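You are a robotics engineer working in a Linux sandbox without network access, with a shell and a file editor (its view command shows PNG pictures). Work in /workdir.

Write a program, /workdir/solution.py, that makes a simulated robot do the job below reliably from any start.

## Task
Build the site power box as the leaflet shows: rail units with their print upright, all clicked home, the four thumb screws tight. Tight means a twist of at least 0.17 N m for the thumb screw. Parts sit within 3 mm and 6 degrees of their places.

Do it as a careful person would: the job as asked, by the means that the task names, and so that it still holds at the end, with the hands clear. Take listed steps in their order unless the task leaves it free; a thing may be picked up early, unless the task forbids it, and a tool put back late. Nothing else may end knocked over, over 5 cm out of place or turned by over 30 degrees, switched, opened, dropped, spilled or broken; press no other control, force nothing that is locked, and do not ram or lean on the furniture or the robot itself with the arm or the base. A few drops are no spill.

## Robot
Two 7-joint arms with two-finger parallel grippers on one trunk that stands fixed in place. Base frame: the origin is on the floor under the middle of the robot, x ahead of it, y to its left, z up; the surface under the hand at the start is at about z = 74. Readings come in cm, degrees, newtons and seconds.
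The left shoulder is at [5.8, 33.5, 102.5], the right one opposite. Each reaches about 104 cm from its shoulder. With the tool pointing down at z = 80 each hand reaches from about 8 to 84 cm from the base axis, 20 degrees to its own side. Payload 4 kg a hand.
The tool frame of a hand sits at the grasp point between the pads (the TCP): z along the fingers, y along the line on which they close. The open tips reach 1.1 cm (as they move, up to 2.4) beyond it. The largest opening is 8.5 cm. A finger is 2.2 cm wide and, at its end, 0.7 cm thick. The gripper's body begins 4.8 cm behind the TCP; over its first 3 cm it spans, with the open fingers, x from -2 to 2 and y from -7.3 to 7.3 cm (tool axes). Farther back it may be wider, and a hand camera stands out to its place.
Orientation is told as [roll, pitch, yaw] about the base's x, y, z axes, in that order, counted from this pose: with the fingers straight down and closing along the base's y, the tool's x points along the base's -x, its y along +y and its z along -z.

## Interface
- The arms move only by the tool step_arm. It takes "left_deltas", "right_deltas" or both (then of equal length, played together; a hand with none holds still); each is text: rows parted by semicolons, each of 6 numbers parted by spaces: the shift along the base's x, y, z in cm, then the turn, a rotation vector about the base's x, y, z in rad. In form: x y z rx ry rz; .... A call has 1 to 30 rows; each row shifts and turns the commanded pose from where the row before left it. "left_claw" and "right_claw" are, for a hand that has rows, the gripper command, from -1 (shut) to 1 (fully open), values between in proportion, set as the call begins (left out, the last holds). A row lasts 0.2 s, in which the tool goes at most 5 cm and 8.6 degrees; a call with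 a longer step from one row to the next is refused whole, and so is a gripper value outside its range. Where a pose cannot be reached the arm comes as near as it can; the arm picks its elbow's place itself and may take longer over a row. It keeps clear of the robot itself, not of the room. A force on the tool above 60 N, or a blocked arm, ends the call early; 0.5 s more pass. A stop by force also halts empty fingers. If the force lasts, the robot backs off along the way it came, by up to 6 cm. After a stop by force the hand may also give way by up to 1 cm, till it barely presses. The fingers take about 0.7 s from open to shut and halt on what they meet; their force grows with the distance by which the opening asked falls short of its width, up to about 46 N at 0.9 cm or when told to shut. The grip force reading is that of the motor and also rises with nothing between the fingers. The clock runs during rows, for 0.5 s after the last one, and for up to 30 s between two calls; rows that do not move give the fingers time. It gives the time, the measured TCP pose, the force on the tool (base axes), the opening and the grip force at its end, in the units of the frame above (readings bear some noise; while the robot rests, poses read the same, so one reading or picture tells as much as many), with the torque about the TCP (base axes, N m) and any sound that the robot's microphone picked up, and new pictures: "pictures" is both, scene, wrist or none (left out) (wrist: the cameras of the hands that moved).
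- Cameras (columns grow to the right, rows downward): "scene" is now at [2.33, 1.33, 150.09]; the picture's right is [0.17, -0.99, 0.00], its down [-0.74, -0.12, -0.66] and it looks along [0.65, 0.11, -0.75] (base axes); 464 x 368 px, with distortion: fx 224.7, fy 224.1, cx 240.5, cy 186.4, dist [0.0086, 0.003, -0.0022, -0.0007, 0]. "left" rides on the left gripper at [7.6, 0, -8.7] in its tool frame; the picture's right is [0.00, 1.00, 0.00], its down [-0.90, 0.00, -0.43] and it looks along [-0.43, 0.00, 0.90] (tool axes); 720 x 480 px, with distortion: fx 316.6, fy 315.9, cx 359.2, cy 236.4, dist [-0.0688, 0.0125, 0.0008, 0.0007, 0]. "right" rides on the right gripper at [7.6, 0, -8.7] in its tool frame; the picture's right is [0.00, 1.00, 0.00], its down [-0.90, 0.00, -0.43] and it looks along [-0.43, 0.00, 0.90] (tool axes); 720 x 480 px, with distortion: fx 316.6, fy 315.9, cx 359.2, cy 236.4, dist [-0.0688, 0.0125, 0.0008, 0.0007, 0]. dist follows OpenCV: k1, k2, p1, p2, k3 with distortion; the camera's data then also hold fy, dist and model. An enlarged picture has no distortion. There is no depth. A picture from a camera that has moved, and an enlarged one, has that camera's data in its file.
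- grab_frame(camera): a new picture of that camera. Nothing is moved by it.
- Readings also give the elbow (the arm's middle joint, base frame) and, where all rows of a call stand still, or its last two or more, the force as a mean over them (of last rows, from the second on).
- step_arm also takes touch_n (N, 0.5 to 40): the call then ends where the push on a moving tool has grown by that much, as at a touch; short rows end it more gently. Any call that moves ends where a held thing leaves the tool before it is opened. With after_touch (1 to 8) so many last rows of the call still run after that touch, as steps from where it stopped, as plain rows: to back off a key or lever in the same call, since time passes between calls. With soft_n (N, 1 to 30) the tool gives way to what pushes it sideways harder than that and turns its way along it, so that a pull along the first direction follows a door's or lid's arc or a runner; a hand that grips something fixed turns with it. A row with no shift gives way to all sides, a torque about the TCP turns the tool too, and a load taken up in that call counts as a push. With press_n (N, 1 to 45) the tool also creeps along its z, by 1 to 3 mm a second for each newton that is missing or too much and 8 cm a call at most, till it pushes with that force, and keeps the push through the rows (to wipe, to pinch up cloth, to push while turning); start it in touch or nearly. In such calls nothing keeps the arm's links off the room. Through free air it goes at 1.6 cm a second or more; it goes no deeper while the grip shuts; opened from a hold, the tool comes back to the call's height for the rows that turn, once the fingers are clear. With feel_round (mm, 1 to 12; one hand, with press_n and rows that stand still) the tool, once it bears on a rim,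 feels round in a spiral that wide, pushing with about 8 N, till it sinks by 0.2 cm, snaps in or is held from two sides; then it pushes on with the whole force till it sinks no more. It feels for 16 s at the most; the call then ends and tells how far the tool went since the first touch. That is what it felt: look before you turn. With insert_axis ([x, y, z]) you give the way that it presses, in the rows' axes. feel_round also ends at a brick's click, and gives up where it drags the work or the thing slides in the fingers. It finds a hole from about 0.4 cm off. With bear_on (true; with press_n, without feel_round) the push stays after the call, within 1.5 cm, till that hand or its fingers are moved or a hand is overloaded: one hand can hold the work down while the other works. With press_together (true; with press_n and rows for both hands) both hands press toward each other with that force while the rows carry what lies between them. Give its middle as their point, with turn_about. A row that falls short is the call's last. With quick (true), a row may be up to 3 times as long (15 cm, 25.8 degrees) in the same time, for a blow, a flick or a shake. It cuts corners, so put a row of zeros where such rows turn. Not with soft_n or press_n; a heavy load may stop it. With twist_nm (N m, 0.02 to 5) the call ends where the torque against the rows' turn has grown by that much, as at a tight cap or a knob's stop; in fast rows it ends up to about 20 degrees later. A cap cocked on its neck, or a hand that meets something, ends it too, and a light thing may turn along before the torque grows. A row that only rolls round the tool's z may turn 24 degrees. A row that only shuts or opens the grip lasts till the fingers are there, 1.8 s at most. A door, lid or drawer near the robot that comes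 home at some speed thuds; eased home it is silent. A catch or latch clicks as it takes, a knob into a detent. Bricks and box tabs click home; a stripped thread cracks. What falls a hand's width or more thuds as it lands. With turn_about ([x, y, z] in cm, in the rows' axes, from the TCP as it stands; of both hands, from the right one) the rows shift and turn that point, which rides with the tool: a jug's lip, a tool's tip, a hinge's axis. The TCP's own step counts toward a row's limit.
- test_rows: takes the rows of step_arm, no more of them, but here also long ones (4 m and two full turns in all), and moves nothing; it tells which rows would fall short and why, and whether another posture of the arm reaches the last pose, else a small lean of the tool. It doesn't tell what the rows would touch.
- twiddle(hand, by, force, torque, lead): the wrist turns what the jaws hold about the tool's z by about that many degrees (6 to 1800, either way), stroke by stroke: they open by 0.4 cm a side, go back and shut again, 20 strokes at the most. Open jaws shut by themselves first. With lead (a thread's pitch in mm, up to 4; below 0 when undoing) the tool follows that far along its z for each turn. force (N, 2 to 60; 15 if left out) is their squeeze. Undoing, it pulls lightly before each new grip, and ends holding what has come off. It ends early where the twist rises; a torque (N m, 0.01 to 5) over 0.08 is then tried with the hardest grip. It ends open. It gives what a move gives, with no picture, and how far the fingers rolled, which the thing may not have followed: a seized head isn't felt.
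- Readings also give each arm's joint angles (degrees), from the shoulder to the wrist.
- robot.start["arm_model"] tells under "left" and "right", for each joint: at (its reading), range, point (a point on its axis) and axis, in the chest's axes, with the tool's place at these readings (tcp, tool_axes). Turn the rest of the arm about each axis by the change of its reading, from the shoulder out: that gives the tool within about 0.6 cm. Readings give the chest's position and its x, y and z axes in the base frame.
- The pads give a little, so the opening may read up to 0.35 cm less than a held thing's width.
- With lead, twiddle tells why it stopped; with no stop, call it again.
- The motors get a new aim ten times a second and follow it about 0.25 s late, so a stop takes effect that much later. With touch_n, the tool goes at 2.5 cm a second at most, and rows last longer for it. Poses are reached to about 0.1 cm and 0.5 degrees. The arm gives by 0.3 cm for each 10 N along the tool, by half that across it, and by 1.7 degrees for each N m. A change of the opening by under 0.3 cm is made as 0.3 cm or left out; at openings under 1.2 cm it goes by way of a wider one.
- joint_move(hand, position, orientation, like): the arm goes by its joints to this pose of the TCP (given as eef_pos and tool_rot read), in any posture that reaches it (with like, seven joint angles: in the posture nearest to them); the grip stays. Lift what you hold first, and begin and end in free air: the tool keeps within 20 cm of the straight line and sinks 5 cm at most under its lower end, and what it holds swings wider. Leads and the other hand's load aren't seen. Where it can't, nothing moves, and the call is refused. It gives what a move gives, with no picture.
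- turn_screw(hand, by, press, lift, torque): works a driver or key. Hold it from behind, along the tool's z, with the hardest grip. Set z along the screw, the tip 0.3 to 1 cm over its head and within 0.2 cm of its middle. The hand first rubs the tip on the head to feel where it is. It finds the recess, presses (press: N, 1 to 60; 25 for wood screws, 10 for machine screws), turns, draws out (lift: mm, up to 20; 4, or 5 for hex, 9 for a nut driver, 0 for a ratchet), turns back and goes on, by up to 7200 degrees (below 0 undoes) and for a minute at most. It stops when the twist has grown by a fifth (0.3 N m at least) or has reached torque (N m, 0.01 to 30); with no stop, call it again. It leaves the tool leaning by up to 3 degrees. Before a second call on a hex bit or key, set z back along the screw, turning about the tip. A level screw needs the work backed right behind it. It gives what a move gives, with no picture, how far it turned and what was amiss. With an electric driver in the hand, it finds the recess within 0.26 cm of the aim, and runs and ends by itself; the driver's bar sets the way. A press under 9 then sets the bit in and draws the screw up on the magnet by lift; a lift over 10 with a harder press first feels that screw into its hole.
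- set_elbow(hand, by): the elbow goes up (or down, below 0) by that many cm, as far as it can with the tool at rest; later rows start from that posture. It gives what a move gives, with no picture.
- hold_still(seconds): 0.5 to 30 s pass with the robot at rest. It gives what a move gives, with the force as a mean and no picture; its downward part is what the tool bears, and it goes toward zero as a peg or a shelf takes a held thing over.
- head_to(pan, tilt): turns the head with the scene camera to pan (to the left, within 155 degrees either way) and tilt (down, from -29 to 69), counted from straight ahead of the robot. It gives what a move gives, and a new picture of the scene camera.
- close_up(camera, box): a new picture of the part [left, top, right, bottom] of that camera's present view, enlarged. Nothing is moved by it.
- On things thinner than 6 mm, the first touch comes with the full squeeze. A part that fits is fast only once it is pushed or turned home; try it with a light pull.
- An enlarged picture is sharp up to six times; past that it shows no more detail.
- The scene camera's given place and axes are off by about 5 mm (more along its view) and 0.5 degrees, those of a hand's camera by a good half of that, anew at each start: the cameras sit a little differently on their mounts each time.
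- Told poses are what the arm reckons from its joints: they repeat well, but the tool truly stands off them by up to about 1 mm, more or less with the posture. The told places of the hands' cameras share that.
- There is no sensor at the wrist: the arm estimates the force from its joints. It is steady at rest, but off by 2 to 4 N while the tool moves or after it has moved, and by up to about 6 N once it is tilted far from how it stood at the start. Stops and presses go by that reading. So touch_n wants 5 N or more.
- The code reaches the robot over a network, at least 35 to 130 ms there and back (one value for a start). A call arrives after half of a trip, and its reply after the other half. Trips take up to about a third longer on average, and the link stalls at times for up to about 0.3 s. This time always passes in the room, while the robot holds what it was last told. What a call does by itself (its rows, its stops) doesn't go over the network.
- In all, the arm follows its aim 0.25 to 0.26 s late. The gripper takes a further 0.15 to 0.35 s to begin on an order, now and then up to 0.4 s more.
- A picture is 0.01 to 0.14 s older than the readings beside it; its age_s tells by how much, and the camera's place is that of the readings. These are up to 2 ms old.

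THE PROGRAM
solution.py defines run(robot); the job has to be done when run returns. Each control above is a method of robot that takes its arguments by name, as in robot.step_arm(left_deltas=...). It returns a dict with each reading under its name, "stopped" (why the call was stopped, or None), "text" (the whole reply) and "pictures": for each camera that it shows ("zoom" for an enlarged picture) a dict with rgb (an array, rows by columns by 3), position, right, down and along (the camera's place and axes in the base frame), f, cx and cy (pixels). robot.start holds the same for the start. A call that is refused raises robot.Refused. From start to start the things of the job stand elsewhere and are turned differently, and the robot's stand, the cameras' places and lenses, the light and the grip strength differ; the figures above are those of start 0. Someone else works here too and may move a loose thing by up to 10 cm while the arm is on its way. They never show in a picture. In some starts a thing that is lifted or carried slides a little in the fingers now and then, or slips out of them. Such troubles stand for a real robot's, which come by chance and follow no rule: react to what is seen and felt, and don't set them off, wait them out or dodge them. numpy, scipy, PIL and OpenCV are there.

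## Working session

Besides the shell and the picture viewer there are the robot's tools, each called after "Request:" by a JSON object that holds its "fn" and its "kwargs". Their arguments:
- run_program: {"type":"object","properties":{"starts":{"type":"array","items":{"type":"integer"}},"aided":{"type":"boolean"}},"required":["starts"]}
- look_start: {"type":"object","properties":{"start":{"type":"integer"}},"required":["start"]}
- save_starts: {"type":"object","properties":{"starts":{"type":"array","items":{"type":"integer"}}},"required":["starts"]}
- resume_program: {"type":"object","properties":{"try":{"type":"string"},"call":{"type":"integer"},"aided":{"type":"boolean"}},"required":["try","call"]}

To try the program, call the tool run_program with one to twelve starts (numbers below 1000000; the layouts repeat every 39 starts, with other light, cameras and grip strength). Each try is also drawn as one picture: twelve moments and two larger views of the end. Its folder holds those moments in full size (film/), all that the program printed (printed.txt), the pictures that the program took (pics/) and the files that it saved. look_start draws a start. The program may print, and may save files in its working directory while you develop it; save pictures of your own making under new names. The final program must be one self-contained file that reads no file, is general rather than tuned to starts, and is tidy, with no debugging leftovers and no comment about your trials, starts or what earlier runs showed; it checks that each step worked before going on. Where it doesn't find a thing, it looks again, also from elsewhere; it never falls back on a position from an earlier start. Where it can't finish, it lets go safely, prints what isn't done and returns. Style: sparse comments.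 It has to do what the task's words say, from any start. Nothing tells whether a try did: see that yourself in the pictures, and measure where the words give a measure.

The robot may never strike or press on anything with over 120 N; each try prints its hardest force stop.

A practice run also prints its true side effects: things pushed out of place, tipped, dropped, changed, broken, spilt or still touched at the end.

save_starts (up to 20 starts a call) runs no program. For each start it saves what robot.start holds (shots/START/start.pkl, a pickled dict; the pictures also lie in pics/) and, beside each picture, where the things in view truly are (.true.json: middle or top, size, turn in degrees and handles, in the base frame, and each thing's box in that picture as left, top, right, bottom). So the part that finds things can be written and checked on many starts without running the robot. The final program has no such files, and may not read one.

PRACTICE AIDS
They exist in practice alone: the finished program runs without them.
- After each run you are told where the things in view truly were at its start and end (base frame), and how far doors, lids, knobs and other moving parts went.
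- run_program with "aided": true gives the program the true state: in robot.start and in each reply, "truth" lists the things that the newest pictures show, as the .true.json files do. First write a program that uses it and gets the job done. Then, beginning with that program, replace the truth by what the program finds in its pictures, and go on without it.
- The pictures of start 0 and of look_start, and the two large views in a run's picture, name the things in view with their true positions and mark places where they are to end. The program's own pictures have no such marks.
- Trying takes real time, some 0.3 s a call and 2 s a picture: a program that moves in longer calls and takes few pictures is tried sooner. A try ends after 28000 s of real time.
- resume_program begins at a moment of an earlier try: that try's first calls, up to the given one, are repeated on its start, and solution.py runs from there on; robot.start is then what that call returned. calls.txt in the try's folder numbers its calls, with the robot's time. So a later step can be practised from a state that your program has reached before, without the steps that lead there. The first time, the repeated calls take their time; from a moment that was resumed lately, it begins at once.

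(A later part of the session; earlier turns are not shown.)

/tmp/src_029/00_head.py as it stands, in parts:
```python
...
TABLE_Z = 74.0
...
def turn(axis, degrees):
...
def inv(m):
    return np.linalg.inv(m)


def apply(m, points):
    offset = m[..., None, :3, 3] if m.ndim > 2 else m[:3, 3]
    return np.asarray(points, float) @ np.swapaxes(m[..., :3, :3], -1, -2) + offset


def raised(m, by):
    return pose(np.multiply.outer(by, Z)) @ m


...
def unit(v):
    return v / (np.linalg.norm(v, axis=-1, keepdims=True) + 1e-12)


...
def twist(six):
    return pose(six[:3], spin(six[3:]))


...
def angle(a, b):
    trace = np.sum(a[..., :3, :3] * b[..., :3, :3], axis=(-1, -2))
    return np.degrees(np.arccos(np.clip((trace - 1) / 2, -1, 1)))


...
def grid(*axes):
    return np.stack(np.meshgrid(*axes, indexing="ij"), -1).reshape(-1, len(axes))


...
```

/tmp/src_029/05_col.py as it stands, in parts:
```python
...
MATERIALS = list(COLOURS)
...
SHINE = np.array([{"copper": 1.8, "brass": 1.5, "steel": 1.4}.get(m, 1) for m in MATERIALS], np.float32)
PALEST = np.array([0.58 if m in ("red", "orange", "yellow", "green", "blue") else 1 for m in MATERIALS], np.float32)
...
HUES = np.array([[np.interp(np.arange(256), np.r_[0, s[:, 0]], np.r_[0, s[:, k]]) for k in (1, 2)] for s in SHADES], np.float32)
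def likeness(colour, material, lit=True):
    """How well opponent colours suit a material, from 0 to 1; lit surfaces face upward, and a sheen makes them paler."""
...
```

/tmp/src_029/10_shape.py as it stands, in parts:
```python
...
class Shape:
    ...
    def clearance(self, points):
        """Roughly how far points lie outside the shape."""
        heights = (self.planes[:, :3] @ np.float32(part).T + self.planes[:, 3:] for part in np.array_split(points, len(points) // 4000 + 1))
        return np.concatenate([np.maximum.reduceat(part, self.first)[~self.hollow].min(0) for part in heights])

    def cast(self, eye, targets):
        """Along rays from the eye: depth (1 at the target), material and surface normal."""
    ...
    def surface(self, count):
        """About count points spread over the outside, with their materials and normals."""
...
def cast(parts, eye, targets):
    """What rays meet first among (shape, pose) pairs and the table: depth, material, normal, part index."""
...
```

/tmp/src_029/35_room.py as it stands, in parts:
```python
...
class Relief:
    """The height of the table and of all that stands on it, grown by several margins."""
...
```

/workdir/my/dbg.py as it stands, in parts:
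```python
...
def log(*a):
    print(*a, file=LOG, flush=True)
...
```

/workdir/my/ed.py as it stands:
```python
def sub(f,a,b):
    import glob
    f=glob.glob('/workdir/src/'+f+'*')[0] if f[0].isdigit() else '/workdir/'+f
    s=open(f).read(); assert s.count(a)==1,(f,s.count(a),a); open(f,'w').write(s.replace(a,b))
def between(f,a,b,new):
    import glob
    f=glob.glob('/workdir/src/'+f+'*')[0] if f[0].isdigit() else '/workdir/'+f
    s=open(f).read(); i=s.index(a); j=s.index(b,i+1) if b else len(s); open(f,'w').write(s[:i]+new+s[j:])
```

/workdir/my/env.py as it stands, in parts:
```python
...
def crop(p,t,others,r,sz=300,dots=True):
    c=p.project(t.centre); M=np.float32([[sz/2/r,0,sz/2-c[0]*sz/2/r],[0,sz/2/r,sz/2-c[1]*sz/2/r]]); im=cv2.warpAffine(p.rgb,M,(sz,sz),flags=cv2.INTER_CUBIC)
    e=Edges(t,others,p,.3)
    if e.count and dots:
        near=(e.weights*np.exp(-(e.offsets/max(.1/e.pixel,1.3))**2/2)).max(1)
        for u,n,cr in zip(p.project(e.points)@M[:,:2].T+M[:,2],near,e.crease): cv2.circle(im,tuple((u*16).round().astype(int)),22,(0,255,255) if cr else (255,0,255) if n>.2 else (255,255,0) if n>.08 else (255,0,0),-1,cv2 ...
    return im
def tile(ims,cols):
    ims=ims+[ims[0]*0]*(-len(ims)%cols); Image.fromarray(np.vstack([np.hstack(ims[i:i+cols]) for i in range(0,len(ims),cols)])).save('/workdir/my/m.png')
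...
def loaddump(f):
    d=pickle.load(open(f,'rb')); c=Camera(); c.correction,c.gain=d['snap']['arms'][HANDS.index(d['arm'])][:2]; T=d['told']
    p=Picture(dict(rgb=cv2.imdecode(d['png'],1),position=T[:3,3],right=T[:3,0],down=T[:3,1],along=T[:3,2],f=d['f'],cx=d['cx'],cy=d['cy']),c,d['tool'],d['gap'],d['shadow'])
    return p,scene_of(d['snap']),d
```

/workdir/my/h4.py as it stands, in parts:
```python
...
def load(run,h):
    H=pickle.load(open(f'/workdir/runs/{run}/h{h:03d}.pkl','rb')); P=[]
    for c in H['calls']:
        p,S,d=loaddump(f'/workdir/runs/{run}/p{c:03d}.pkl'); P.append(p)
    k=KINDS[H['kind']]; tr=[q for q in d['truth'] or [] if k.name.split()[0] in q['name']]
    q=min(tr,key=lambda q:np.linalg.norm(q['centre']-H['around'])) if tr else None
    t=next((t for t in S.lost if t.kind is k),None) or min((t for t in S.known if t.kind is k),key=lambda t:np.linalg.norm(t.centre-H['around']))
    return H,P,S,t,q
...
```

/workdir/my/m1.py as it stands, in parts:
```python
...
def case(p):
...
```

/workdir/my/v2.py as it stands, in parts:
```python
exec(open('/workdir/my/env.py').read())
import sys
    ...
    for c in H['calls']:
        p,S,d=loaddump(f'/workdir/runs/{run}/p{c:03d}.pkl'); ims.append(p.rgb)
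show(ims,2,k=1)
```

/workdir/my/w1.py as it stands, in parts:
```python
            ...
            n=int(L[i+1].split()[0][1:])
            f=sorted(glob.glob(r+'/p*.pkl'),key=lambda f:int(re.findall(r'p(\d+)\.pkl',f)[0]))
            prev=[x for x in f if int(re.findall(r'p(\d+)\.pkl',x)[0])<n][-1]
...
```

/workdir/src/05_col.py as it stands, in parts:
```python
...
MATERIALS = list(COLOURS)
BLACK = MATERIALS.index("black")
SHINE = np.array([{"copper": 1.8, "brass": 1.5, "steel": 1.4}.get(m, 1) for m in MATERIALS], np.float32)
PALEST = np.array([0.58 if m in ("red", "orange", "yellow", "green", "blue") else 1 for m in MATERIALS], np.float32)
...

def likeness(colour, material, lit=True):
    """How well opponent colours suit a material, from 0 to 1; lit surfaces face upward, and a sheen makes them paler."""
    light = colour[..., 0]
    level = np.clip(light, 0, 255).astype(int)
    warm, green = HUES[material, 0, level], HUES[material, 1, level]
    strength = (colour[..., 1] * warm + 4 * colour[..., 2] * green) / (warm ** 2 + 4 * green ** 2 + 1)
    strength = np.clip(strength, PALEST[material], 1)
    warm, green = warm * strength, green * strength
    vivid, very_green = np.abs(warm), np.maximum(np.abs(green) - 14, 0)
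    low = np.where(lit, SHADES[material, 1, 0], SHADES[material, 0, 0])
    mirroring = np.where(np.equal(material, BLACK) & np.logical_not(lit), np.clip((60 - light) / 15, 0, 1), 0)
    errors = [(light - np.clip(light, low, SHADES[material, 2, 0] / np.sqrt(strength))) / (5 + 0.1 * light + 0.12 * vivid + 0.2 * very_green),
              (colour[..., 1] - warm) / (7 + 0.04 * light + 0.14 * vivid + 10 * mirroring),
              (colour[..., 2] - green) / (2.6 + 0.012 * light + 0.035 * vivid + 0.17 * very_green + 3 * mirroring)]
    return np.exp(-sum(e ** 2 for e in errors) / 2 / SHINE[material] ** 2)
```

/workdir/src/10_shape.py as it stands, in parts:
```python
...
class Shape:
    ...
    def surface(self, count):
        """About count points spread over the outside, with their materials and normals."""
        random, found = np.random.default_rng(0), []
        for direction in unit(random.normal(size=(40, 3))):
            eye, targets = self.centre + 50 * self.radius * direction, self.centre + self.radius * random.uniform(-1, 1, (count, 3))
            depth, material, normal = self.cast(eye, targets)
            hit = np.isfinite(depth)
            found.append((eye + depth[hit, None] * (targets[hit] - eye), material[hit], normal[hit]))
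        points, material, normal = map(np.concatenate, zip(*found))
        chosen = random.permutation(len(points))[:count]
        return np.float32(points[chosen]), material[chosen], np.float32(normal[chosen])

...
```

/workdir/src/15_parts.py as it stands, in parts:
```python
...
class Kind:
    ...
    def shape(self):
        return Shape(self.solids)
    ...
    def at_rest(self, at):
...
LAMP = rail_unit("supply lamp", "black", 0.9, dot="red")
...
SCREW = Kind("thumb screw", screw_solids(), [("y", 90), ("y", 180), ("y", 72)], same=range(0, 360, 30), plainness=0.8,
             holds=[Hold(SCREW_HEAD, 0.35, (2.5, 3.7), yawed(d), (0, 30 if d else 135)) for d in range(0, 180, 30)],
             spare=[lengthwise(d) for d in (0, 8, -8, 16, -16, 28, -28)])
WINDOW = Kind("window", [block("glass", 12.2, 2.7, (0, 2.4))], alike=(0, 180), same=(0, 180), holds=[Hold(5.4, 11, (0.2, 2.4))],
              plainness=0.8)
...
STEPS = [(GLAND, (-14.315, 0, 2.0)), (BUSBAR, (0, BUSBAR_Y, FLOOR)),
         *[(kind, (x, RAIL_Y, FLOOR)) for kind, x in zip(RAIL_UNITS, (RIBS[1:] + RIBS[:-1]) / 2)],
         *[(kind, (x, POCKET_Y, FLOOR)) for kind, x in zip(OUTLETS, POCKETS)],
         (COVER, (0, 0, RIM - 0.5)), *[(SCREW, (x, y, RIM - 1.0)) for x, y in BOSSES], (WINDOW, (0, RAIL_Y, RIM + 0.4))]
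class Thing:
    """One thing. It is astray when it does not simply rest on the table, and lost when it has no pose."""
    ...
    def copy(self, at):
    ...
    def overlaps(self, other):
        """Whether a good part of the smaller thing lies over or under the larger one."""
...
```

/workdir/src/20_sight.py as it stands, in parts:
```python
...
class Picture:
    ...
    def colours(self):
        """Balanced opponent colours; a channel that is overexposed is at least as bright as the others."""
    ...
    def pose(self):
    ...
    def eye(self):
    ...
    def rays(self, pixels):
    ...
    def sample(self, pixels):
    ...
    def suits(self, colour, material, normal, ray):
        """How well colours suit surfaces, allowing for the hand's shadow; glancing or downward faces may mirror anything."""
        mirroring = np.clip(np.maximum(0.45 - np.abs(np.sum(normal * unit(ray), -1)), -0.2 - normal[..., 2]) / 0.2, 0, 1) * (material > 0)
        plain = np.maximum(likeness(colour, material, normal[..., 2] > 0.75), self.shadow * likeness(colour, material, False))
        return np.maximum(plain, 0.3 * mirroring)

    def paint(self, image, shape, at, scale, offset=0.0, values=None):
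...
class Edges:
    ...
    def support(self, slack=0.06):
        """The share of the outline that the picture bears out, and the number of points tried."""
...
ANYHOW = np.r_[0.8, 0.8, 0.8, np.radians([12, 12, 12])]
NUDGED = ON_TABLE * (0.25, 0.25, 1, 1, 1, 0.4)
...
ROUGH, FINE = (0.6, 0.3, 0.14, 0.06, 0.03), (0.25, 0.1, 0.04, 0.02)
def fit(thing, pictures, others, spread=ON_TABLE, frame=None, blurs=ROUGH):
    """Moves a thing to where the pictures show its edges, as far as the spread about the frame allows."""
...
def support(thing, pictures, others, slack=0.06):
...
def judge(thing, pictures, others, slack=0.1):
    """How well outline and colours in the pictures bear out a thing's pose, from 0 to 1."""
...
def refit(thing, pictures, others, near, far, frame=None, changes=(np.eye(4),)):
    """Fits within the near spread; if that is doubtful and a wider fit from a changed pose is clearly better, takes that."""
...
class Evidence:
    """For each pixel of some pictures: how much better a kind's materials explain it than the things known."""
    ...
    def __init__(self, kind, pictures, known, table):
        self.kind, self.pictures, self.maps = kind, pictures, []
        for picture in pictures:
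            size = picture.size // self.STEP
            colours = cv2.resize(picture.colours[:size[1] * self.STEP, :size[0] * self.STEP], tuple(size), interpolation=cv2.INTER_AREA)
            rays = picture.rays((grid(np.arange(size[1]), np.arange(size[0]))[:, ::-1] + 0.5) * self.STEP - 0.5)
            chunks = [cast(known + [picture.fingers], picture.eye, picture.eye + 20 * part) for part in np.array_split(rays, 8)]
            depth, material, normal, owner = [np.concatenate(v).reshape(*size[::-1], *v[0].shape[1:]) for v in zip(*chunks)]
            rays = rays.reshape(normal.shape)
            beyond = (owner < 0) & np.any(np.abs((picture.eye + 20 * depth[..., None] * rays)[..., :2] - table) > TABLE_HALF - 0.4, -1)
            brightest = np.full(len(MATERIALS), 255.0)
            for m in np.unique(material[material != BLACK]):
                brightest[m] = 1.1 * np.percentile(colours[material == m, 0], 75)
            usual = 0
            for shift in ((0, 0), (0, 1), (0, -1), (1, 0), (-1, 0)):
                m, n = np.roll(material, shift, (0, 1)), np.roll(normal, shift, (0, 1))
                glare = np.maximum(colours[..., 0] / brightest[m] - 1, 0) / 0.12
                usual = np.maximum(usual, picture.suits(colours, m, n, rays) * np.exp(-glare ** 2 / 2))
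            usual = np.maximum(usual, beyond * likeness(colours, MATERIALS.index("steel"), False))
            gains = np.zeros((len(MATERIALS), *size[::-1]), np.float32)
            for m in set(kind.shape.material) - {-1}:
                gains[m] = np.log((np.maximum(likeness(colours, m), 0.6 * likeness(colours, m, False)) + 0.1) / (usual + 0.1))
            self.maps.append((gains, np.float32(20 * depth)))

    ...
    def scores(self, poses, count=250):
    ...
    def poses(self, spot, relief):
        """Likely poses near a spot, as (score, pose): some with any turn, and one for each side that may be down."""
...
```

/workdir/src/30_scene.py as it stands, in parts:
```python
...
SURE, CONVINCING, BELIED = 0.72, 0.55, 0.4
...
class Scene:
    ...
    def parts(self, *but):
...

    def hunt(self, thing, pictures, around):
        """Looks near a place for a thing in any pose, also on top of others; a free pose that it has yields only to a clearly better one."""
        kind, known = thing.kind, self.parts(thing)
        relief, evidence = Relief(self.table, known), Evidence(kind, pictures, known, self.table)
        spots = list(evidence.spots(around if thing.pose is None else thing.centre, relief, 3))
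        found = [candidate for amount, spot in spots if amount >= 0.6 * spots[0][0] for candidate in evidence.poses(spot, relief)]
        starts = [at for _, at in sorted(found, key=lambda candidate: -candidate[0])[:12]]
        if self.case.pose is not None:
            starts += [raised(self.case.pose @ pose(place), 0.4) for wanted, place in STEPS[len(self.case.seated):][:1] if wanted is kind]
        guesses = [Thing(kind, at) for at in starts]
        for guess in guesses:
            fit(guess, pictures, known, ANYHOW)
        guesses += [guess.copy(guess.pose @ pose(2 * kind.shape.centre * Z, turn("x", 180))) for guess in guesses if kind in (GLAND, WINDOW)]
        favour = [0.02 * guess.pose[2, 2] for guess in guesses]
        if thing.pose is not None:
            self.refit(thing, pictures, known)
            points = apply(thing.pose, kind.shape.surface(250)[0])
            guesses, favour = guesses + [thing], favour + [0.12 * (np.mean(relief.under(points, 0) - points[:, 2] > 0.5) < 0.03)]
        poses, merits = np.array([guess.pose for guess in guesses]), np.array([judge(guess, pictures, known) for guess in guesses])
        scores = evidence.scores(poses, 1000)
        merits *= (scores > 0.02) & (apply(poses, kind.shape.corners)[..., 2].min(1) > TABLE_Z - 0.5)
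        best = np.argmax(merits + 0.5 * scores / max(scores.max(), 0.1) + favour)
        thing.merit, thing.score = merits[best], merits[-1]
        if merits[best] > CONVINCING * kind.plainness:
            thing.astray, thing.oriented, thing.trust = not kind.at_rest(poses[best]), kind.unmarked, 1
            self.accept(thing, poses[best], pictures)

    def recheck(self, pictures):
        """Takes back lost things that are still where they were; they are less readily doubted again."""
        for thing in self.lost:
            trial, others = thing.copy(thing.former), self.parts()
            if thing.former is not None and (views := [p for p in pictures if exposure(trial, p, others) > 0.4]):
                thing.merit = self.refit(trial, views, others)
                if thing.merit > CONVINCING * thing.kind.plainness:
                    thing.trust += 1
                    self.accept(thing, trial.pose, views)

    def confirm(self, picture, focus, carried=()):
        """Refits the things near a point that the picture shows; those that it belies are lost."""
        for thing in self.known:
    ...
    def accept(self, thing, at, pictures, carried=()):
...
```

```bash
cd /workdir && for r in runs/02[369]_*; do python my/sum.py $(basename $r) | grep -E "^[0-9]+ (busba|cable|cover|windo)" | sed -E 's/^[0-9]+ //; s/ w[0-9.]+//' | cut -c1-110 | tr '\n' '|'; echo; done; cat /tmp/p8.txt | cut -c1-330
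```

```text
cable l 0/0S h0.68 p-0.06|busba l 0/0S h0.69 p1.53 p1.52 p1.52 p1.52 p1.51 p1.52 p1.49 h0.71 p1.56 p1.56 p1.57 p1.54 p1.52 p1.54 p1.54 h|busba l 0/0S h0.74 p0.04|cover l 15/15S h0.96 p0.05|
cable l 15/15S h0.61 p-0.00|busba l 0/0S h0.77 p0.04|cover l 0/0S h0.99 p0.01|
cable l 15/15S h0.82 p-0.03|busba l 0/0S h0.64 p0.05|cover l 0/0S h0.98 p-0.00|

cable r 15/15S h0.89 p-0.01|busba l 0/0S h0.73 p0.01|cover l 0/0S h0.98 p0.04|windo l 0/0S h0.14 p-0.03 snap|
cable l 0/0S h0.65 p0.01|busba l 0/0S h0.80 p0.14|cover l 15/15S h0.97 p0.12|
cable l 0/0S h0.52 p-0.01|busba l 0/0S h0.73 p-0.03|cover l 0/0S h0.99 p-0.02|windo l 0/0S h0.15 p0.02 snap|
cable l 0/0S lost@36 cable 0.91 !36 the fingers did not close on the cable gland search@38 cable:0.83[53 26 76|cable l 15/15S h0.87 p0.01|busba r 0/0S h0.66 p0.07|
cable l 23/23 h0.94|cable l 0/0S lost@48 windo 0.00 h0.63 p0.01 back@55 windo 0.64|busba l 0/0S h0.72 p0.09|cover l 0/0S h0.99 p0.01|
cable l 0/0S h0.69 p-0.01|busba l 0/0S h0.67 p0.02|cover l 15/15S h0.96 p0.08|windo l 15/15S h0.08 p0.03 snap|
cable l 0/0S h0.65 p-0.03|busba l 0/0S h0.63 p0.02|cover l 0/0S h0.99 p0.02|
cable l 15/15S h0.94 p0.02|busba l 0/0S h0.72 p0.12|cover l 0/0S h0.99 p-0.01|windo l 0/0S h0.05 p-0.03 snap|
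cable l 0/0S STOP@33  12 : the held thing left the tool; the commanded pose is now the meas !33 the left arm w|cable l 34/23AS h0.78 p-0.01|busba l 0/0S h0.66 p0.01|cover l 0/0S h0.83 p-0.02|
cable l 0/0S h0.59 p0.02|busba r 0/0S h0.56 p0.27|cover l 15/15S h1.00 p-0.00|
cable l 0/0S h0.63 p-0.02|busba l 0/0S h0.69 p0.06|
cable l 0/0S h0.50 p0.10|busba l 0/0S h0.72 p0.01|cover l 0/0S h0.99 p-0.01|windo l 15/15S h0.09 p0.08 snap|
cable l 0/0S h0.64 p-0.01|busba r 0/0S STOP@47  12 : the held thing left the tool; the commanded pose is now the meas !47 the right arm |
cable l 0/0S h0.53 p-0.03 J|busba r 0/0S h0.74 p0.10|cover l 15/15S h0.99 p0.03 !457 the left arm finds no way|windo l 30/30S h0.25 p0.09 snap|
cable l 23/23 h0.95|cable l 0/0S h0.77 p-0.08|busba l 0/0S h0.74 p0.07|cover l 0/0S h0.65 p0.05 !487 the left arm finds no way|windo l 0/0S h0.20 p-0.04 snap|
cable l 0/0S lost@31 cable 0.93 !31 the fingers did not close on the cable gland search@33 cable:0.84[44 19 76|cable l 0/0S h0.64 p-0.04 J|busba r 0/0S h0.72 p0.01|cover l 0/0S h0.99 p0.06 !392 the right arm finds no way !392 the right arm finds no way !403 the left arm fin|windo l 15/15S h0.07 p-0.05 snap|
cable l 0/0S h0.67 p-0.02|busba l 0/0S h0.73 p0.04|cover l 15/15S h0.97 p0.06 !377 the right arm finds no way !377 the right arm finds no way J|windo l 15/15S h0.06 p0.57 p0.55 p0.70 p0.54 p0.91 p0.54 p0.92 h0.08 p0.44 p0.42 p0.49 p0.80 p0.76 p0.56 p0.99|
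cable l 0/0S h0.71 p-0.01|busba l 0/0S h0.73 p0.07|cover l 0/0S h0.99 p0.05|windo l 0/0S h0.08 p0.10 snap|
cable l 15/15S h0.56 p0.02|busba r 0/0S h0.58 p0.57 p0.74 p0.55 p0.66 p0.59 p0.52 p0.65 h0.70 p0.41 p0.62 p-0.12|cover l 0/0S h0.97 p0.04|windo l 15/15S h0.08 snap p-0.04|
cable l 0/0S h0.67 p-0.02|busba l 0/0S h0.74 p0.11|cover l 0/0S h0.98 p0.06 !465 the right arm finds no way !466 the left arm finds no way|windo l 0/0S h0.08 p0.27 h0.09 p0.06 snap|
[68.5 -4.5] [69.5 -5.5] leaf [8.6 9. ] -93.9 0.81 245 12 t 8 48 LOST [] | 0.83[73 -1], 0.79[49 -5], 0.77[ 39 -20], 0.76[40  6] odd []
[63.5  0.5] [64.1 -0.1] leaf [ 9.7 10.5] -93.9 0.8 244 12 t 9 42 LOST [] | 0.86[ 31 -12], 0.80[63 23], 0.79[44 -1], 0.77[42 11] odd []
[64.5 15.5] [64.1 14.9] leaf [11.8 -1. ] -91.2 0.78 242 11 t 8 31 LOST [] | 0.85[59 36], 0.83[32  4], 0.80[55 -4], 0.65[36 29] odd []
[64.5 -4.5] [63.9 -4.7] leaf [11.5 -2.3] -88.2 0.85 241 12 t 7 40 LOST [] | earth l 0.61, 0.88[56 17], 0.79[ 39 -18], 0.79[40  4], 0.74[39  9] odd []
```

```bash
cd /workdir && cat > my/w3.py <<'E'
exec(open('/workdir/my/env.py').read())
import re
np.set_printoptions(suppress=True,linewidth=200,precision=2)
def stats(p,S,glass):
    px=grid(np.arange(5,715,3.),np.arange(5,470,3.)); rays=p.rays(px); T=p.eye+20*rays
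    known=S.parts(*[t for t in S.known if t.kind is WINDOW])
    d,m,n,o=map(np.concatenate,zip(*[cast(known+[p.fingers],p.eye,part) for part in np.array_split(T,8)]))
    under=np.zeros(len(px),bool) if glass is None else cast([(WINDOW.shape,glass)],p.eye,T)[0]<d-.01
    c=p.sample(px[None])[0]; out=[]
    for name in ('yellow','red','orange','blue','green','black'):
        k=MATERIALS.index(name); s=name[:3]
        for sel in ((m==k)&~under&(n[:,2]>.75),(m==k)&under&(n[:,2]>.75)):
            if sel.sum()>15:
                L=c[sel,0]; lv=np.clip(L,0,255).astype(int); w,g=HUES[k,0,lv],HUES[k,1,lv]
                st=(c[sel,1]*w+4*c[sel,2]*g)/(w*w+4*g*g+1)
                s+=' %.2f-%.2f'%tuple(np.percentile(st,[30,70])) if name!='black' else ' %.0f'%np.median(L)
            else: s+=' -'
        out.append(s)
    return ' | '.join(out)
for run,calls in (('030_start242',(1443,1445,1447)),):
    for c in calls:
        f=f'/workdir/runs/{run}/p{c:03d}.pkl'
        if os.path.exists(f):
            p,S,d=loaddump(f); print(run,c,'G',stats(p,S,S.case.pose@pose(STEPS[-1][1])))
for r in sorted(glob.glob('/workdir/runs/0[23][690]_start*')):
    fs=sorted(glob.glob(r+'/p*.pkl'),key=lambda f:int(re.findall(r'p(\d+)\.pkl',f)[0]))
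    if len(fs)>90:
        p,S,d=loaddump(fs[-1])
        if len(S.case.seated)==20:
            S.case.seated=S.case.seated[:19]; print(r[-12:],'G',stats(p,S,S.case.pose@pose(STEPS[-1][1])))
            p,S,d=loaddump(fs[-4]); print(r[-12:],'-',stats(p,S,None))
E
python my/w3.py
```

```text
Traceback (most recent call last):
  File "/workdir/my/w3.py", line 24, in <module>
    p,S,d=loaddump(f); print(run,c,'G',stats(p,S,S.case.pose@pose(STEPS[-1][1])))
                                       ~~~~~^^^^^^^^^^^^^^^^^^^^^^^^^^^^^^^^^^^^
  File "/workdir/my/w3.py", line 9, in stats
    c=p.sample(px[None])[0]; out=[]
      ~~~~~~~~^^^^^^^^^^
  File "<string>", line 597, in sample
cv2.error: OpenCV(4.12.0) /io/opencv/modules/imgproc/src/imgwarp.cpp:1713: error: (-215:Assertion failed) dst.cols < SHRT_MAX && dst.rows < SHRT_MAX && src.cols < SHRT_MAX && src.rows < SHRT_MAX in function 'remap'
```

```bash
cd /workdir && sed -i 's/np.arange(5,715,3.),np.arange(5,470,3.)/np.arange(5,715,4.),np.arange(5,470,4.)/' my/w3.py && python my/w3.py
```

```text
030_start242 1443 G yel 0.75-0.85 0.20-0.30 | red - 0.29-0.38 | ora - 0.44-0.49 | blu 0.64-0.82 0.48-0.60 | gre - 0.33-0.45 | bla 48 80
030_start242 1445 G yel 0.86-0.95 0.30-0.49 | red - 0.29-0.38 | ora - 0.42-0.55 | blu 0.77-0.99 0.50-0.63 | gre - 0.46-0.51 | bla 43 76
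030_start242 1447 G yel 0.79-0.90 0.35-0.49 | red - 0.31-0.41 | ora - 0.48-0.53 | blu 0.62-0.80 0.51-0.58 | gre - 0.42-0.49 | bla 55 83
/026_start84 G yel 0.78-0.87 0.27-0.43 | red - 0.27-0.41 | ora - 0.39-0.50 | blu 0.61-0.88 0.49-0.59 | gre - 0.36-0.45 | bla 48 78
/026_start84 - yel 0.83-0.89 - | red 0.66-0.77 - | ora 0.82-0.87 - | blu 0.85-0.88 - | gre - - | bla 45 -
029_start194 G yel 0.87-1.03 0.30-0.48 | red - 0.34-0.47 | ora - 0.52-0.57 | blu 0.64-0.93 0.51-0.63 | gre - 0.43-0.51 | bla 56 93
029_start194 - yel 0.83-0.92 - | red 0.75-0.85 - | ora 0.82-0.84 - | blu 0.89-0.92 - | gre - - | bla 41 -
029_start199 G yel 0.76-0.88 0.23-0.34 | red - 0.27-0.39 | ora - 0.41-0.43 | blu 0.69-0.85 0.45-0.59 | gre - 0.39-0.43 | bla 58 90
029_start199 - yel 0.85-0.93 - | red 0.74-0.82 - | ora 0.69-0.73 - | blu 0.90-0.93 - | gre - - | bla 48 -
029_start201 G yel 0.82-0.93 0.27-0.43 | red - 0.26-0.42 | ora - 0.38-0.52 | blu 0.69-0.92 0.51-0.57 | gre - 0.37-0.45 | bla 52 87
029_start201 - yel 0.82-0.87 - | red 0.71-0.78 - | ora 0.84-0.88 - | blu 0.80-0.86 - | gre - - | bla 41 -
029_start212 G yel 0.82-0.95 0.28-0.45 | red - 0.35-0.43 | ora - 0.44-0.52 | blu 0.73-0.89 0.54-0.61 | gre - 0.45-0.48 | bla 51 83
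029_start212 - yel 0.37-0.79 - | red 0.27-0.38 - | ora 0.36-0.43 - | blu 0.53-0.87 - | gre 0.36-0.41 - | bla 59 -
029_start215 G yel 0.77-0.90 0.21-0.32 | red - 0.27-0.37 | ora - 0.41-0.45 | blu 0.65-0.86 0.44-0.58 | gre - 0.40-0.43 | bla 52 82
029_start215 - yel 0.87-0.95 - | red 0.78-0.85 - | ora 0.89-0.91 - | blu 0.91-0.95 - | gre - - | bla 45 -
029_start224 G yel 0.77-0.89 0.19-0.32 | red - 0.26-0.36 | ora - 0.41-0.46 | blu 0.68-0.86 0.45-0.61 | gre - 0.37-0.44 | bla 51 82
029_start224 - yel 0.87-0.93 - | red 0.68-0.83 - | ora 0.81-0.87 - | blu 0.90-0.94 - | gre - - | bla 45 -
029_start228 G yel 0.78-0.90 0.19-0.28 | red - 0.25-0.38 | ora - 0.42-0.46 | blu 0.70-0.84 0.45-0.60 | gre - 0.40-0.43 | bla 54 86
029_start228 - yel - - | red - - | ora - - | blu - - | gre - - | bla 20 -
030_start237 G yel 0.79-0.90 0.20-0.31 | red - 0.28-0.38 | ora - 0.41-0.45 | blu 0.68-0.84 0.45-0.60 | gre - 0.40-0.43 | bla 50 81
030_start237 - yel - - | red - - | ora - - | blu - - | gre - - | bla 22 -
```

```bash
cd /workdir && cat > /tmp/e.py <<'E'
from ed import *
sub('05','''BLACK = MATERIALS.index("black")
''','''BLACK, GLASS, GREY = map(MATERIALS.index, ("black", "glass", "grey"))
''')
sub('05','''def likeness(colour, material, lit=True):''','''def likeness(colour, material, lit=True, strengths=None):''')
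sub('05','''    strength = np.clip(strength, PALEST[material], 1)
''','''    strength = np.clip(strength, *(strengths or (PALEST[material], 1)))
''')
sub('05','''    return np.exp(-sum(e ** 2 for e in errors) / 2 / SHINE[material] ** 2)
''','''    return np.exp(-sum(e ** 2 for e in errors) / 2 / SHINE[material] ** 2)


def veiled(colour):
    """How well colours suit the parts as they look through the window."""
    paled = [likeness(colour, MATERIALS.index(m), False, (0.22, 0.5)) for m in ("yellow", "orange", "red", "blue")]
    return np.max(paled + [0.5 * likeness(colour, GREY, False)], 0) * np.clip((colour[..., 0] - 55) / 20, 0, 1)


''')
sub('20','''        return np.maximum(plain, 0.3 * mirroring)
''','''        if np.any(material == GLASS):
            plain = np.maximum(plain, veiled(colour) * (material == GLASS))
        return np.maximum(plain, 0.3 * mirroring)
''')
sub('20','''            usual = np.maximum(usual, beyond * likeness(colours, MATERIALS.index("steel"), False))
''','''            glinting = cv2.dilate(np.uint8(material == GLASS), np.ones((3, 3))) * (colours[..., 0] > 210)
            usual = np.max([usual, glinting, beyond * likeness(colours, MATERIALS.index("steel"), False)], 0)
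''')
sub('20','''                gains[m] = np.log((np.maximum(likeness(colours, m), 0.6 * likeness(colours, m, False)) + 0.1) / (usual + 0.1))
''','''                own = np.maximum(likeness(colours, m), 0.6 * likeness(colours, m, False))
                own = np.maximum(own, veiled(colours) * (owner >= 0)) if m == GLASS else own
                gains[m] = np.log((own + 0.1) / (usual + 0.1))
''')
between('30','''    def hunt(self, thing, pictures, around):''','''    def recheck(''','''    def hunt(self, thing, pictures, around):
        """Looks near a place for a thing in any pose, also on top of others; a free pose that it has yields only to a clearly better one."""
        def tried(at, favour=0.0, spread=ANYHOW):
            guess = Thing(kind, at)
            fit(guess, pictures, known, spread, blurs=FINE if favour else ROUGH)
            hints = evidence.scores(guess.pose[None], 1000)[0]
            possible = hints > 0.02 and apply(guess.pose, kind.shape.corners)[:, 2].min() > TABLE_Z - 0.5
            return judge(guess, pictures, known) * possible, hints, favour + 0.02 * guess.pose[2, 2], guess.pose

        def ranked(trials):
            most = max(0.1, *(hints for _, hints, _, _ in trials))
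            return sorted(trials, key=lambda trial: -trial[0] - 0.5 * trial[1] / most - trial[2])

        kind, known, skin = thing.kind, self.parts(thing), thing.kind.shape.surface(250)[0]
        relief, evidence = Relief(self.table, known), Evidence(kind, pictures, known, self.table)
        spots = list(evidence.spots(around if thing.pose is None else thing.centre, relief, 3))
        found = [candidate for amount, spot in spots if amount >= 0.6 * spots[0][0] for candidate in evidence.poses(spot, relief)]
        starts = [at for _, at in sorted(found, key=lambda candidate: -candidate[0])[:14]]
        if self.case.pose is not None:
            starts += [raised(self.case.pose @ pose(place), 0.4) for wanted, place in STEPS[len(self.case.seated):][:1] if wanted is kind]
        trials = ranked([tried(at) for at in starts])
        flips = [pose(skin.mean(0)) @ pose(rotation=turn(axis, 180)) @ pose(-skin.mean(0)) for axis in "xyz"]
        trials = ranked(trials + [tried(trial[3] @ flip) for trial in trials[:4] for flip in flips])
        for shakes in np.random.default_rng(0).normal(size=(4, 6, 6)) * ANYHOW:
            if 0.2 < trials[0][0] < 0.85 * kind.plainness:
                middle = trials[0][3] @ pose(skin.mean(0))
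                trials = ranked(trials + [tried(middle @ twist(shake) @ pose(-skin.mean(0))) for shake in shakes])
        if thing.pose is not None:
            self.refit(thing, pictures, known)
            points = apply(thing.pose, skin)
            free = np.mean(relief.under(points, 0) - points[:, 2] > 0.5) < 0.03
            trials = ranked(trials + [tried(thing.pose, 0.13 if free else 0.01, NUDGED / 10)])
        thing.merit, thing.score, _, at = trials[0]
        if thing.merit > CONVINCING * kind.plainness:
            on_another = any(thing.copy(at).overlaps(other) for other in self.known if other is not thing)
            thing.astray, thing.oriented, thing.trust = on_another or not kind.at_rest(at), kind.unmarked, 1
            self.accept(thing, at, pictures)

''')
E
PYTHONPATH=/workdir/my python /tmp/e.py; cat > my/h5.py <<'E'
"""replay hunts: args RUN[@call] ..."""
exec(open('/workdir/my/h4.py').read().split("if __name__")[0])
np.set_printoptions(precision=1,suppress=True)
ims=[]
for a in sys.argv[1:]:
    run,_,ns=a.partition('@')
    for n in map(int,ns.split(',')) if ns else sorted(int(os.path.basename(f)[1:-4]) for f in glob.glob(f'/workdir/runs/{run}/h*.pkl')):
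        H,P,S,t,q=load(run,n); t0=time.time()
        am,sp=next(Evidence(t.kind,P[:1],S.parts(t),S.table).spots(H['around'],Relief(S.table,S.parts(t)),1))
        S.hunt(t,P,H['around']); e=''
        if t.pose is not None and q and t.kind not in (SCREW,WINDOW):
            e='e%.1f tilt %.0f/%.0f'%(np.linalg.norm(q['centre']-t.centre),q['tilt'],np.degrees(np.arccos(np.clip(t.pose[2,2],-1,1))))
        print(run[-3:],n,t.kind.name[:6],'m%.2f s%.2f'%(t.merit,t.score),'-' if t.pose is None else '%s z%s%s%s %s'%(t.centre,t.pose[2,:3],'A'*t.astray,'o'*t.oriented,e),'trace %.2f %s'%(am,'' if t.pose is None else 'd%.0f'%np.linalg.norm((sp-t.centre)[:2])),'%.0fs'%(time.time()-t0),flush=True)
        if t.pose is not None: ims+=[crop(p,t,S.parts(t),t.kind.shape.radius*1.15*p.focal/np.linalg.norm(p.eye-t.centre),400) for p in P]
if ims: tile(ims[-12:],3)
E
python my/h5.py 030_start235@62 030_start236@479 030_start239@991 030_start242@1447
```

```text
235 62 cable  m0.00 s-0.11 - trace 0.45  9s
236 479 supply m0.48 s0.90 - trace 0.70  11s
239 991 window m0.90 s0.60 [61.  28.4 79.6] z[-0.3  0.1  0.9]Ao  trace 0.54 d2 9s
242 1447 window m0.91 s0.40 [58.4 15.5 81.1] z[-0. -0.  1.]Ao  trace 0.59 d9 14s
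```

View /workdir/my/m.png

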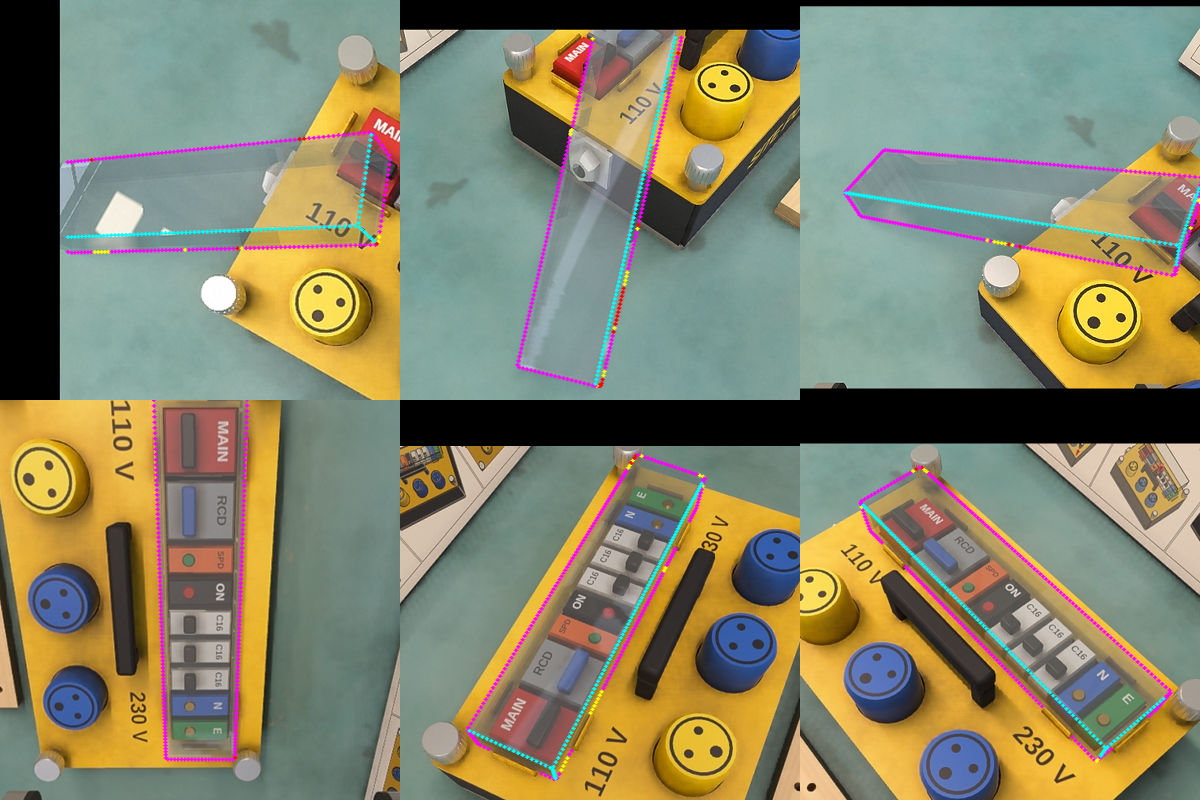

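```bash
cd /workdir && cat > /tmp/d.py <<'E'
exec(open('/workdir/my/h4.py').read().split("if __name__")[0])
H,P,S,t,q=load('030_start236',479); known=S.parts(t); print(q)
R,E=Relief(S.table,known),Evidence(t.kind,P,known,S.table); ims=[]; res=[]
for yaw in range(0,360,30):
  for a in (136,-136):
    rot=turn('z',yaw)@turn('x',a); g=Thing(t.kind,pose(np.array(q['centre'])-rot@t.kind.shape.centre,rot)); fit(g,P,known,ANYHOW); res.append((judge(g,P,known),g))
res.sort(key=lambda r:-r[0])
for m,g in res[:2]:
    pts=apply(g.pose,t.kind.shape.surface(250)[0])
    print(m,g.centre,g.pose[:3,:3],E.scores(g.pose[None],1000),(R.under(pts,0)-pts[:,2]).max(),support(g,P,known,.1)); ims+=[crop(p,g,known,100,400) for p in P]
print(S.things[1].pose, S.things[1].kind.shape.clearance(apply(inv(S.things[1].pose),apply(res[0][1].pose,t.kind.shape.corners))).min())
tile(ims,3)
E
python /tmp/d.py; python my/h4.py 030_start235@62 | head -2
```

```text
{'name': 'supply lamp', 'centre': [74.0, 0.5, 77.8], 'size': [1.8, 8.0, 6.0], 'yaw': -93.0, 'tilt': 136, 'foot_top_z': [72.9, 82.7]}
0.838352265189718 [74.02  0.58 77.72] [[-0.05 -0.72  0.69]
 [-1.    0.03 -0.04]
 [ 0.   -0.7  -0.72]] [0.78] 0.6308563206665383 (np.float64(0.8493170132658445), 435)
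0.8381745899590982 [74.02  0.58 77.72] [[-0.05 -0.72  0.69]
 [-1.    0.03 -0.04]
 [ 0.   -0.7  -0.72]] [0.78] 0.6310114628258532 (np.float64(0.8491377163958093), 435)
[[-0.04  1.    0.   75.79]
 [-1.   -0.04  0.   -1.45]
 [ 0.   -0.    1.   74.01]
 [ 0.    0.    0.    1.  ]] -0.104983896
030_start235@62 ([56.6, 18.4, 76.5], 120)
[(np.float32(0.28593603), array([56.79, 17.72, 76.42])), (np.float32(0.1926651), array([55.59, 20.72, 81.23])), (np.float32(0.16745824), array([68.79, 29.72, 77.21]))]
```

```bash
cd /workdir && cat >> /tmp/d.py <<'E'
T=res[0][1]; skin=t.kind.shape.surface(250)[0]
spots=list(E.spots(H['around'],R,3))
found=[c for am,sp in spots if am>=.6*spots[0][0] for c in E.poses(sp,R)]
flips = [pose(skin.mean(0)) @ pose(rotation=turn(axis, 180)) @ pose(-skin.mean(0)) for axis in "xyz"]
for sc,at in sorted(found,key=lambda c:-c[0])[:14]:
    g=Thing(t.kind,at); fit(g,P,known,ANYHOW)
    print('%.2f %.2f'%(sc,judge(g,P,known)),[(round(float(angle(g.pose@f,T.pose))),round(float(np.linalg.norm(apply(g.pose@f,skin.mean(0))-apply(T.pose,skin.mean(0)))),1)) for f in [np.eye(4)]+flips])
g=Thing(t.kind,sorted(found,key=lambda c:-c[0])[0][1])
ims=[]
for G in (T,g):
  for p,(gm,_) in zip(P,E.maps):
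    im=cv2.resize(np.uint8(np.clip(np.stack([gm[t.kind.colour]]*3,-1)*50+128,0,255)),p.rgb.shape[1::-1]); p2=copy.copy(p); p2.colours; p2.rgb=im; ims.append(crop(p2,G,known,100,400))
tile(ims,3)
E
python /tmp/d.py | tail -14
```

```text
[[-0.04  1.    0.   75.79]
 [-1.   -0.04  0.   -1.45]
 [ 0.   -0.    1.   74.01]
 [ 0.    0.    0.    1.  ]] -0.104983896
1.08 0.43 [(169, 0.7), (177, 0.7), (39, 0.7), (143, 0.7)]
1.08 0.35 [(164, 0.7), (128, 0.7), (177, 0.7), (55, 0.7)]
1.07 0.49 [(180, 0.2), (180, 0.2), (1, 0.2), (179, 0.2)]
1.07 0.33 [(180, 0.7), (179, 0.7), (40, 0.7), (140, 0.7)]
1.05 0.44 [(133, 0.6), (49, 0.6), (176, 0.6), (169, 0.6)]
0.99 0.47 [(169, 1.2), (177, 1.2), (29, 1.2), (154, 1.2)]
0.98 0.33 [(163, 0.7), (127, 0.7), (176, 0.7), (56, 0.7)]
0.98 0.41 [(154, 1.4), (27, 1.4), (175, 1.4), (173, 1.4)]
0.85 0.48 [(17, 1.1), (164, 1.1), (179, 1.1), (176, 1.1)]
0.72 0.26 [(78, 0.9), (170, 0.9), (104, 0.9), (171, 0.9)]
```

View /workdir/my/m.png

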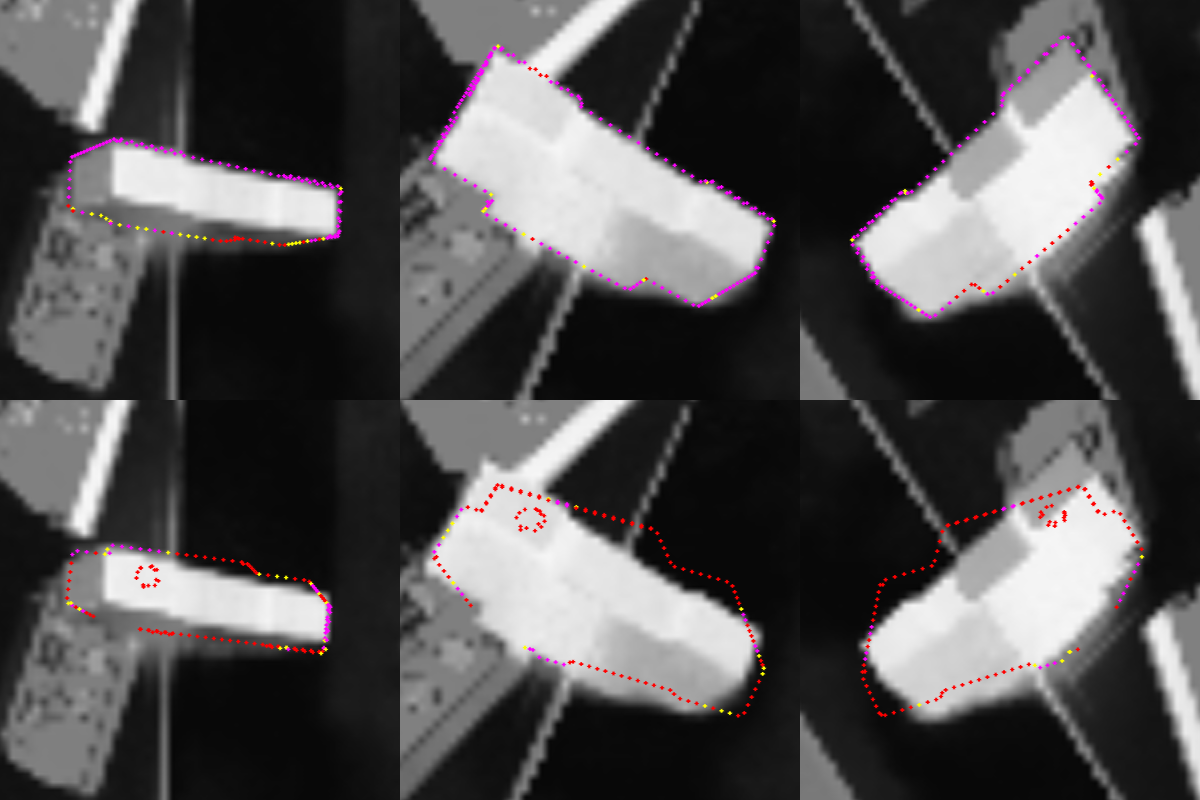

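```bash
cd /workdir && cat > /tmp/e.py <<'E'
from ed import *
sub('10','''        for direction in unit(random.normal(size=(40, 3))):
''','''        for direction in Rotation.create_group("I").apply(unit(np.array([0.3, 0.1, 1]))):
''')
E
PYTHONPATH=/workdir/my python /tmp/e.py; cat > /tmp/d.py <<'E'
exec(open('/workdir/my/h4.py').read().split("if __name__")[0])
H,P,S,t,q=load('030_start236',479)
print(np.abs(LAMP.shape.surface(1000)[2]).mean(0),LAMP.shape.surface(1000)[2].mean(0))
_j=judge
def judge(g,*a):
    m=_j(g,*a); print('%.2f'%m,g.pose[2,:3],g.centre,apply(g.pose,g.kind.shape.corners)[:,2].min()); return m
S.hunt(t,P,H['around']); print(t.merit)
E
python /tmp/d.py | head -30;  python my/h5.py 030_start235@62 030_start236@479
```

```text
[0.66 0.15 0.21] [ 0.01 -0.   -0.01]
0.84 [-0.    0.7  -0.72] [74.02  0.58 77.72] 73.96168427065875
0.50 [-0.16  0.94 -0.3 ] [73.98  0.09 78.27] 73.95170539356317
0.42 [-0.16 -0.03  0.99] [74.15 -0.02 77.69] 74.44047107494501
0.40 [ 0.03  0.06 -1.  ] [73.63  0.64 76.92] 73.82429252952082
0.47 [ 0.06 -0.84 -0.55] [74.33  0.49 77.64] 73.50095541646378
0.17 [-0.91 -0.41  0.03] [75.29 -0.67 79.28] 76.75078044533332
0.24 [ 0.89 -0.38  0.26] [74.53  0.86 76.85] 73.78408059261987
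0.25 [-0.26 -0.01  0.97] [59.92 -1.84 78.31] 75.16228879409492
0.49 [ 0.   -0.69  0.72] [74.23  0.57 77.47] 72.62916345720406
0.49 [-0.01  0.69  0.73] [74.22  0.57 77.47] 72.62490538414238
0.84 [ 0.   -0.7  -0.72] [74.02  0.58 77.72] 73.9621449607239
0.39 [-0.03  0.76  0.65] [74.02  0.52 77.34] 72.40592027717337
0.48 [ 0.   -0.69  0.73] [74.22  0.57 77.47] 72.62592722356446
0.84 [-0.    0.7  -0.72] [74.02  0.58 77.72] 73.96161733952641
0.34 [-0.14 -0.94  0.32] [74.51  0.16 78.73] 73.94814585351087
0.39 [0.15 0.92 0.36] [73.81  0.19 77.65] 72.79590326233581
0.53 [ 0.14 -0.81 -0.57] [73.9   0.28 78.36] 74.22683126566572
0.39 [-0.03 -0.05 -1.  ] [73.64  0.63 76.9 ] 73.8151701297364
0.40 [ 0.03  0.06 -1.  ] [73.63  0.64 76.93] 73.82530245170744
0.43 [ 0.16 -0.01  0.99] [73.69  0.07 77.6 ] 74.43166403934231
0.84 [-0.    0.7  -0.72] [74.02  0.58 77.72] 73.96157401509011
0.84 [-0.    0.7  -0.72] [74.02  0.58 77.72] 73.96231074845966
0.20 [-0.1   0.69 -0.72] [72.73 -0.85 78.91] 75.08417499710869
0.84 [-0.    0.7  -0.72] [74.02  0.58 77.72] 73.96194012897126
0.84 [-0.    0.7  -0.72] [74.02  0.58 77.72] 73.96193806042763
0.84 [-0.    0.7  -0.72] [74.02  0.58 77.72] 73.96189317580519
0.71 [ 0.01  0.64 -0.76] [74.    0.53 77.49] 73.85770290297002
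0.26 [ 0.42  0.6  -0.68] [74.6   1.27 77.02] 73.30980896866504
0.26 [ 0.23  0.83 -0.51] [74.81  1.41 77.84] 73.6224411857726
235 62 cable  m0.00 s-0.13 - trace 0.45  12s
236 479 supply m0.84 s0.95 [74.   0.6 77.7] z[-0.   0.7 -0.7]A e0.1 tilt 136/136 trace 0.70 d1 14s
```

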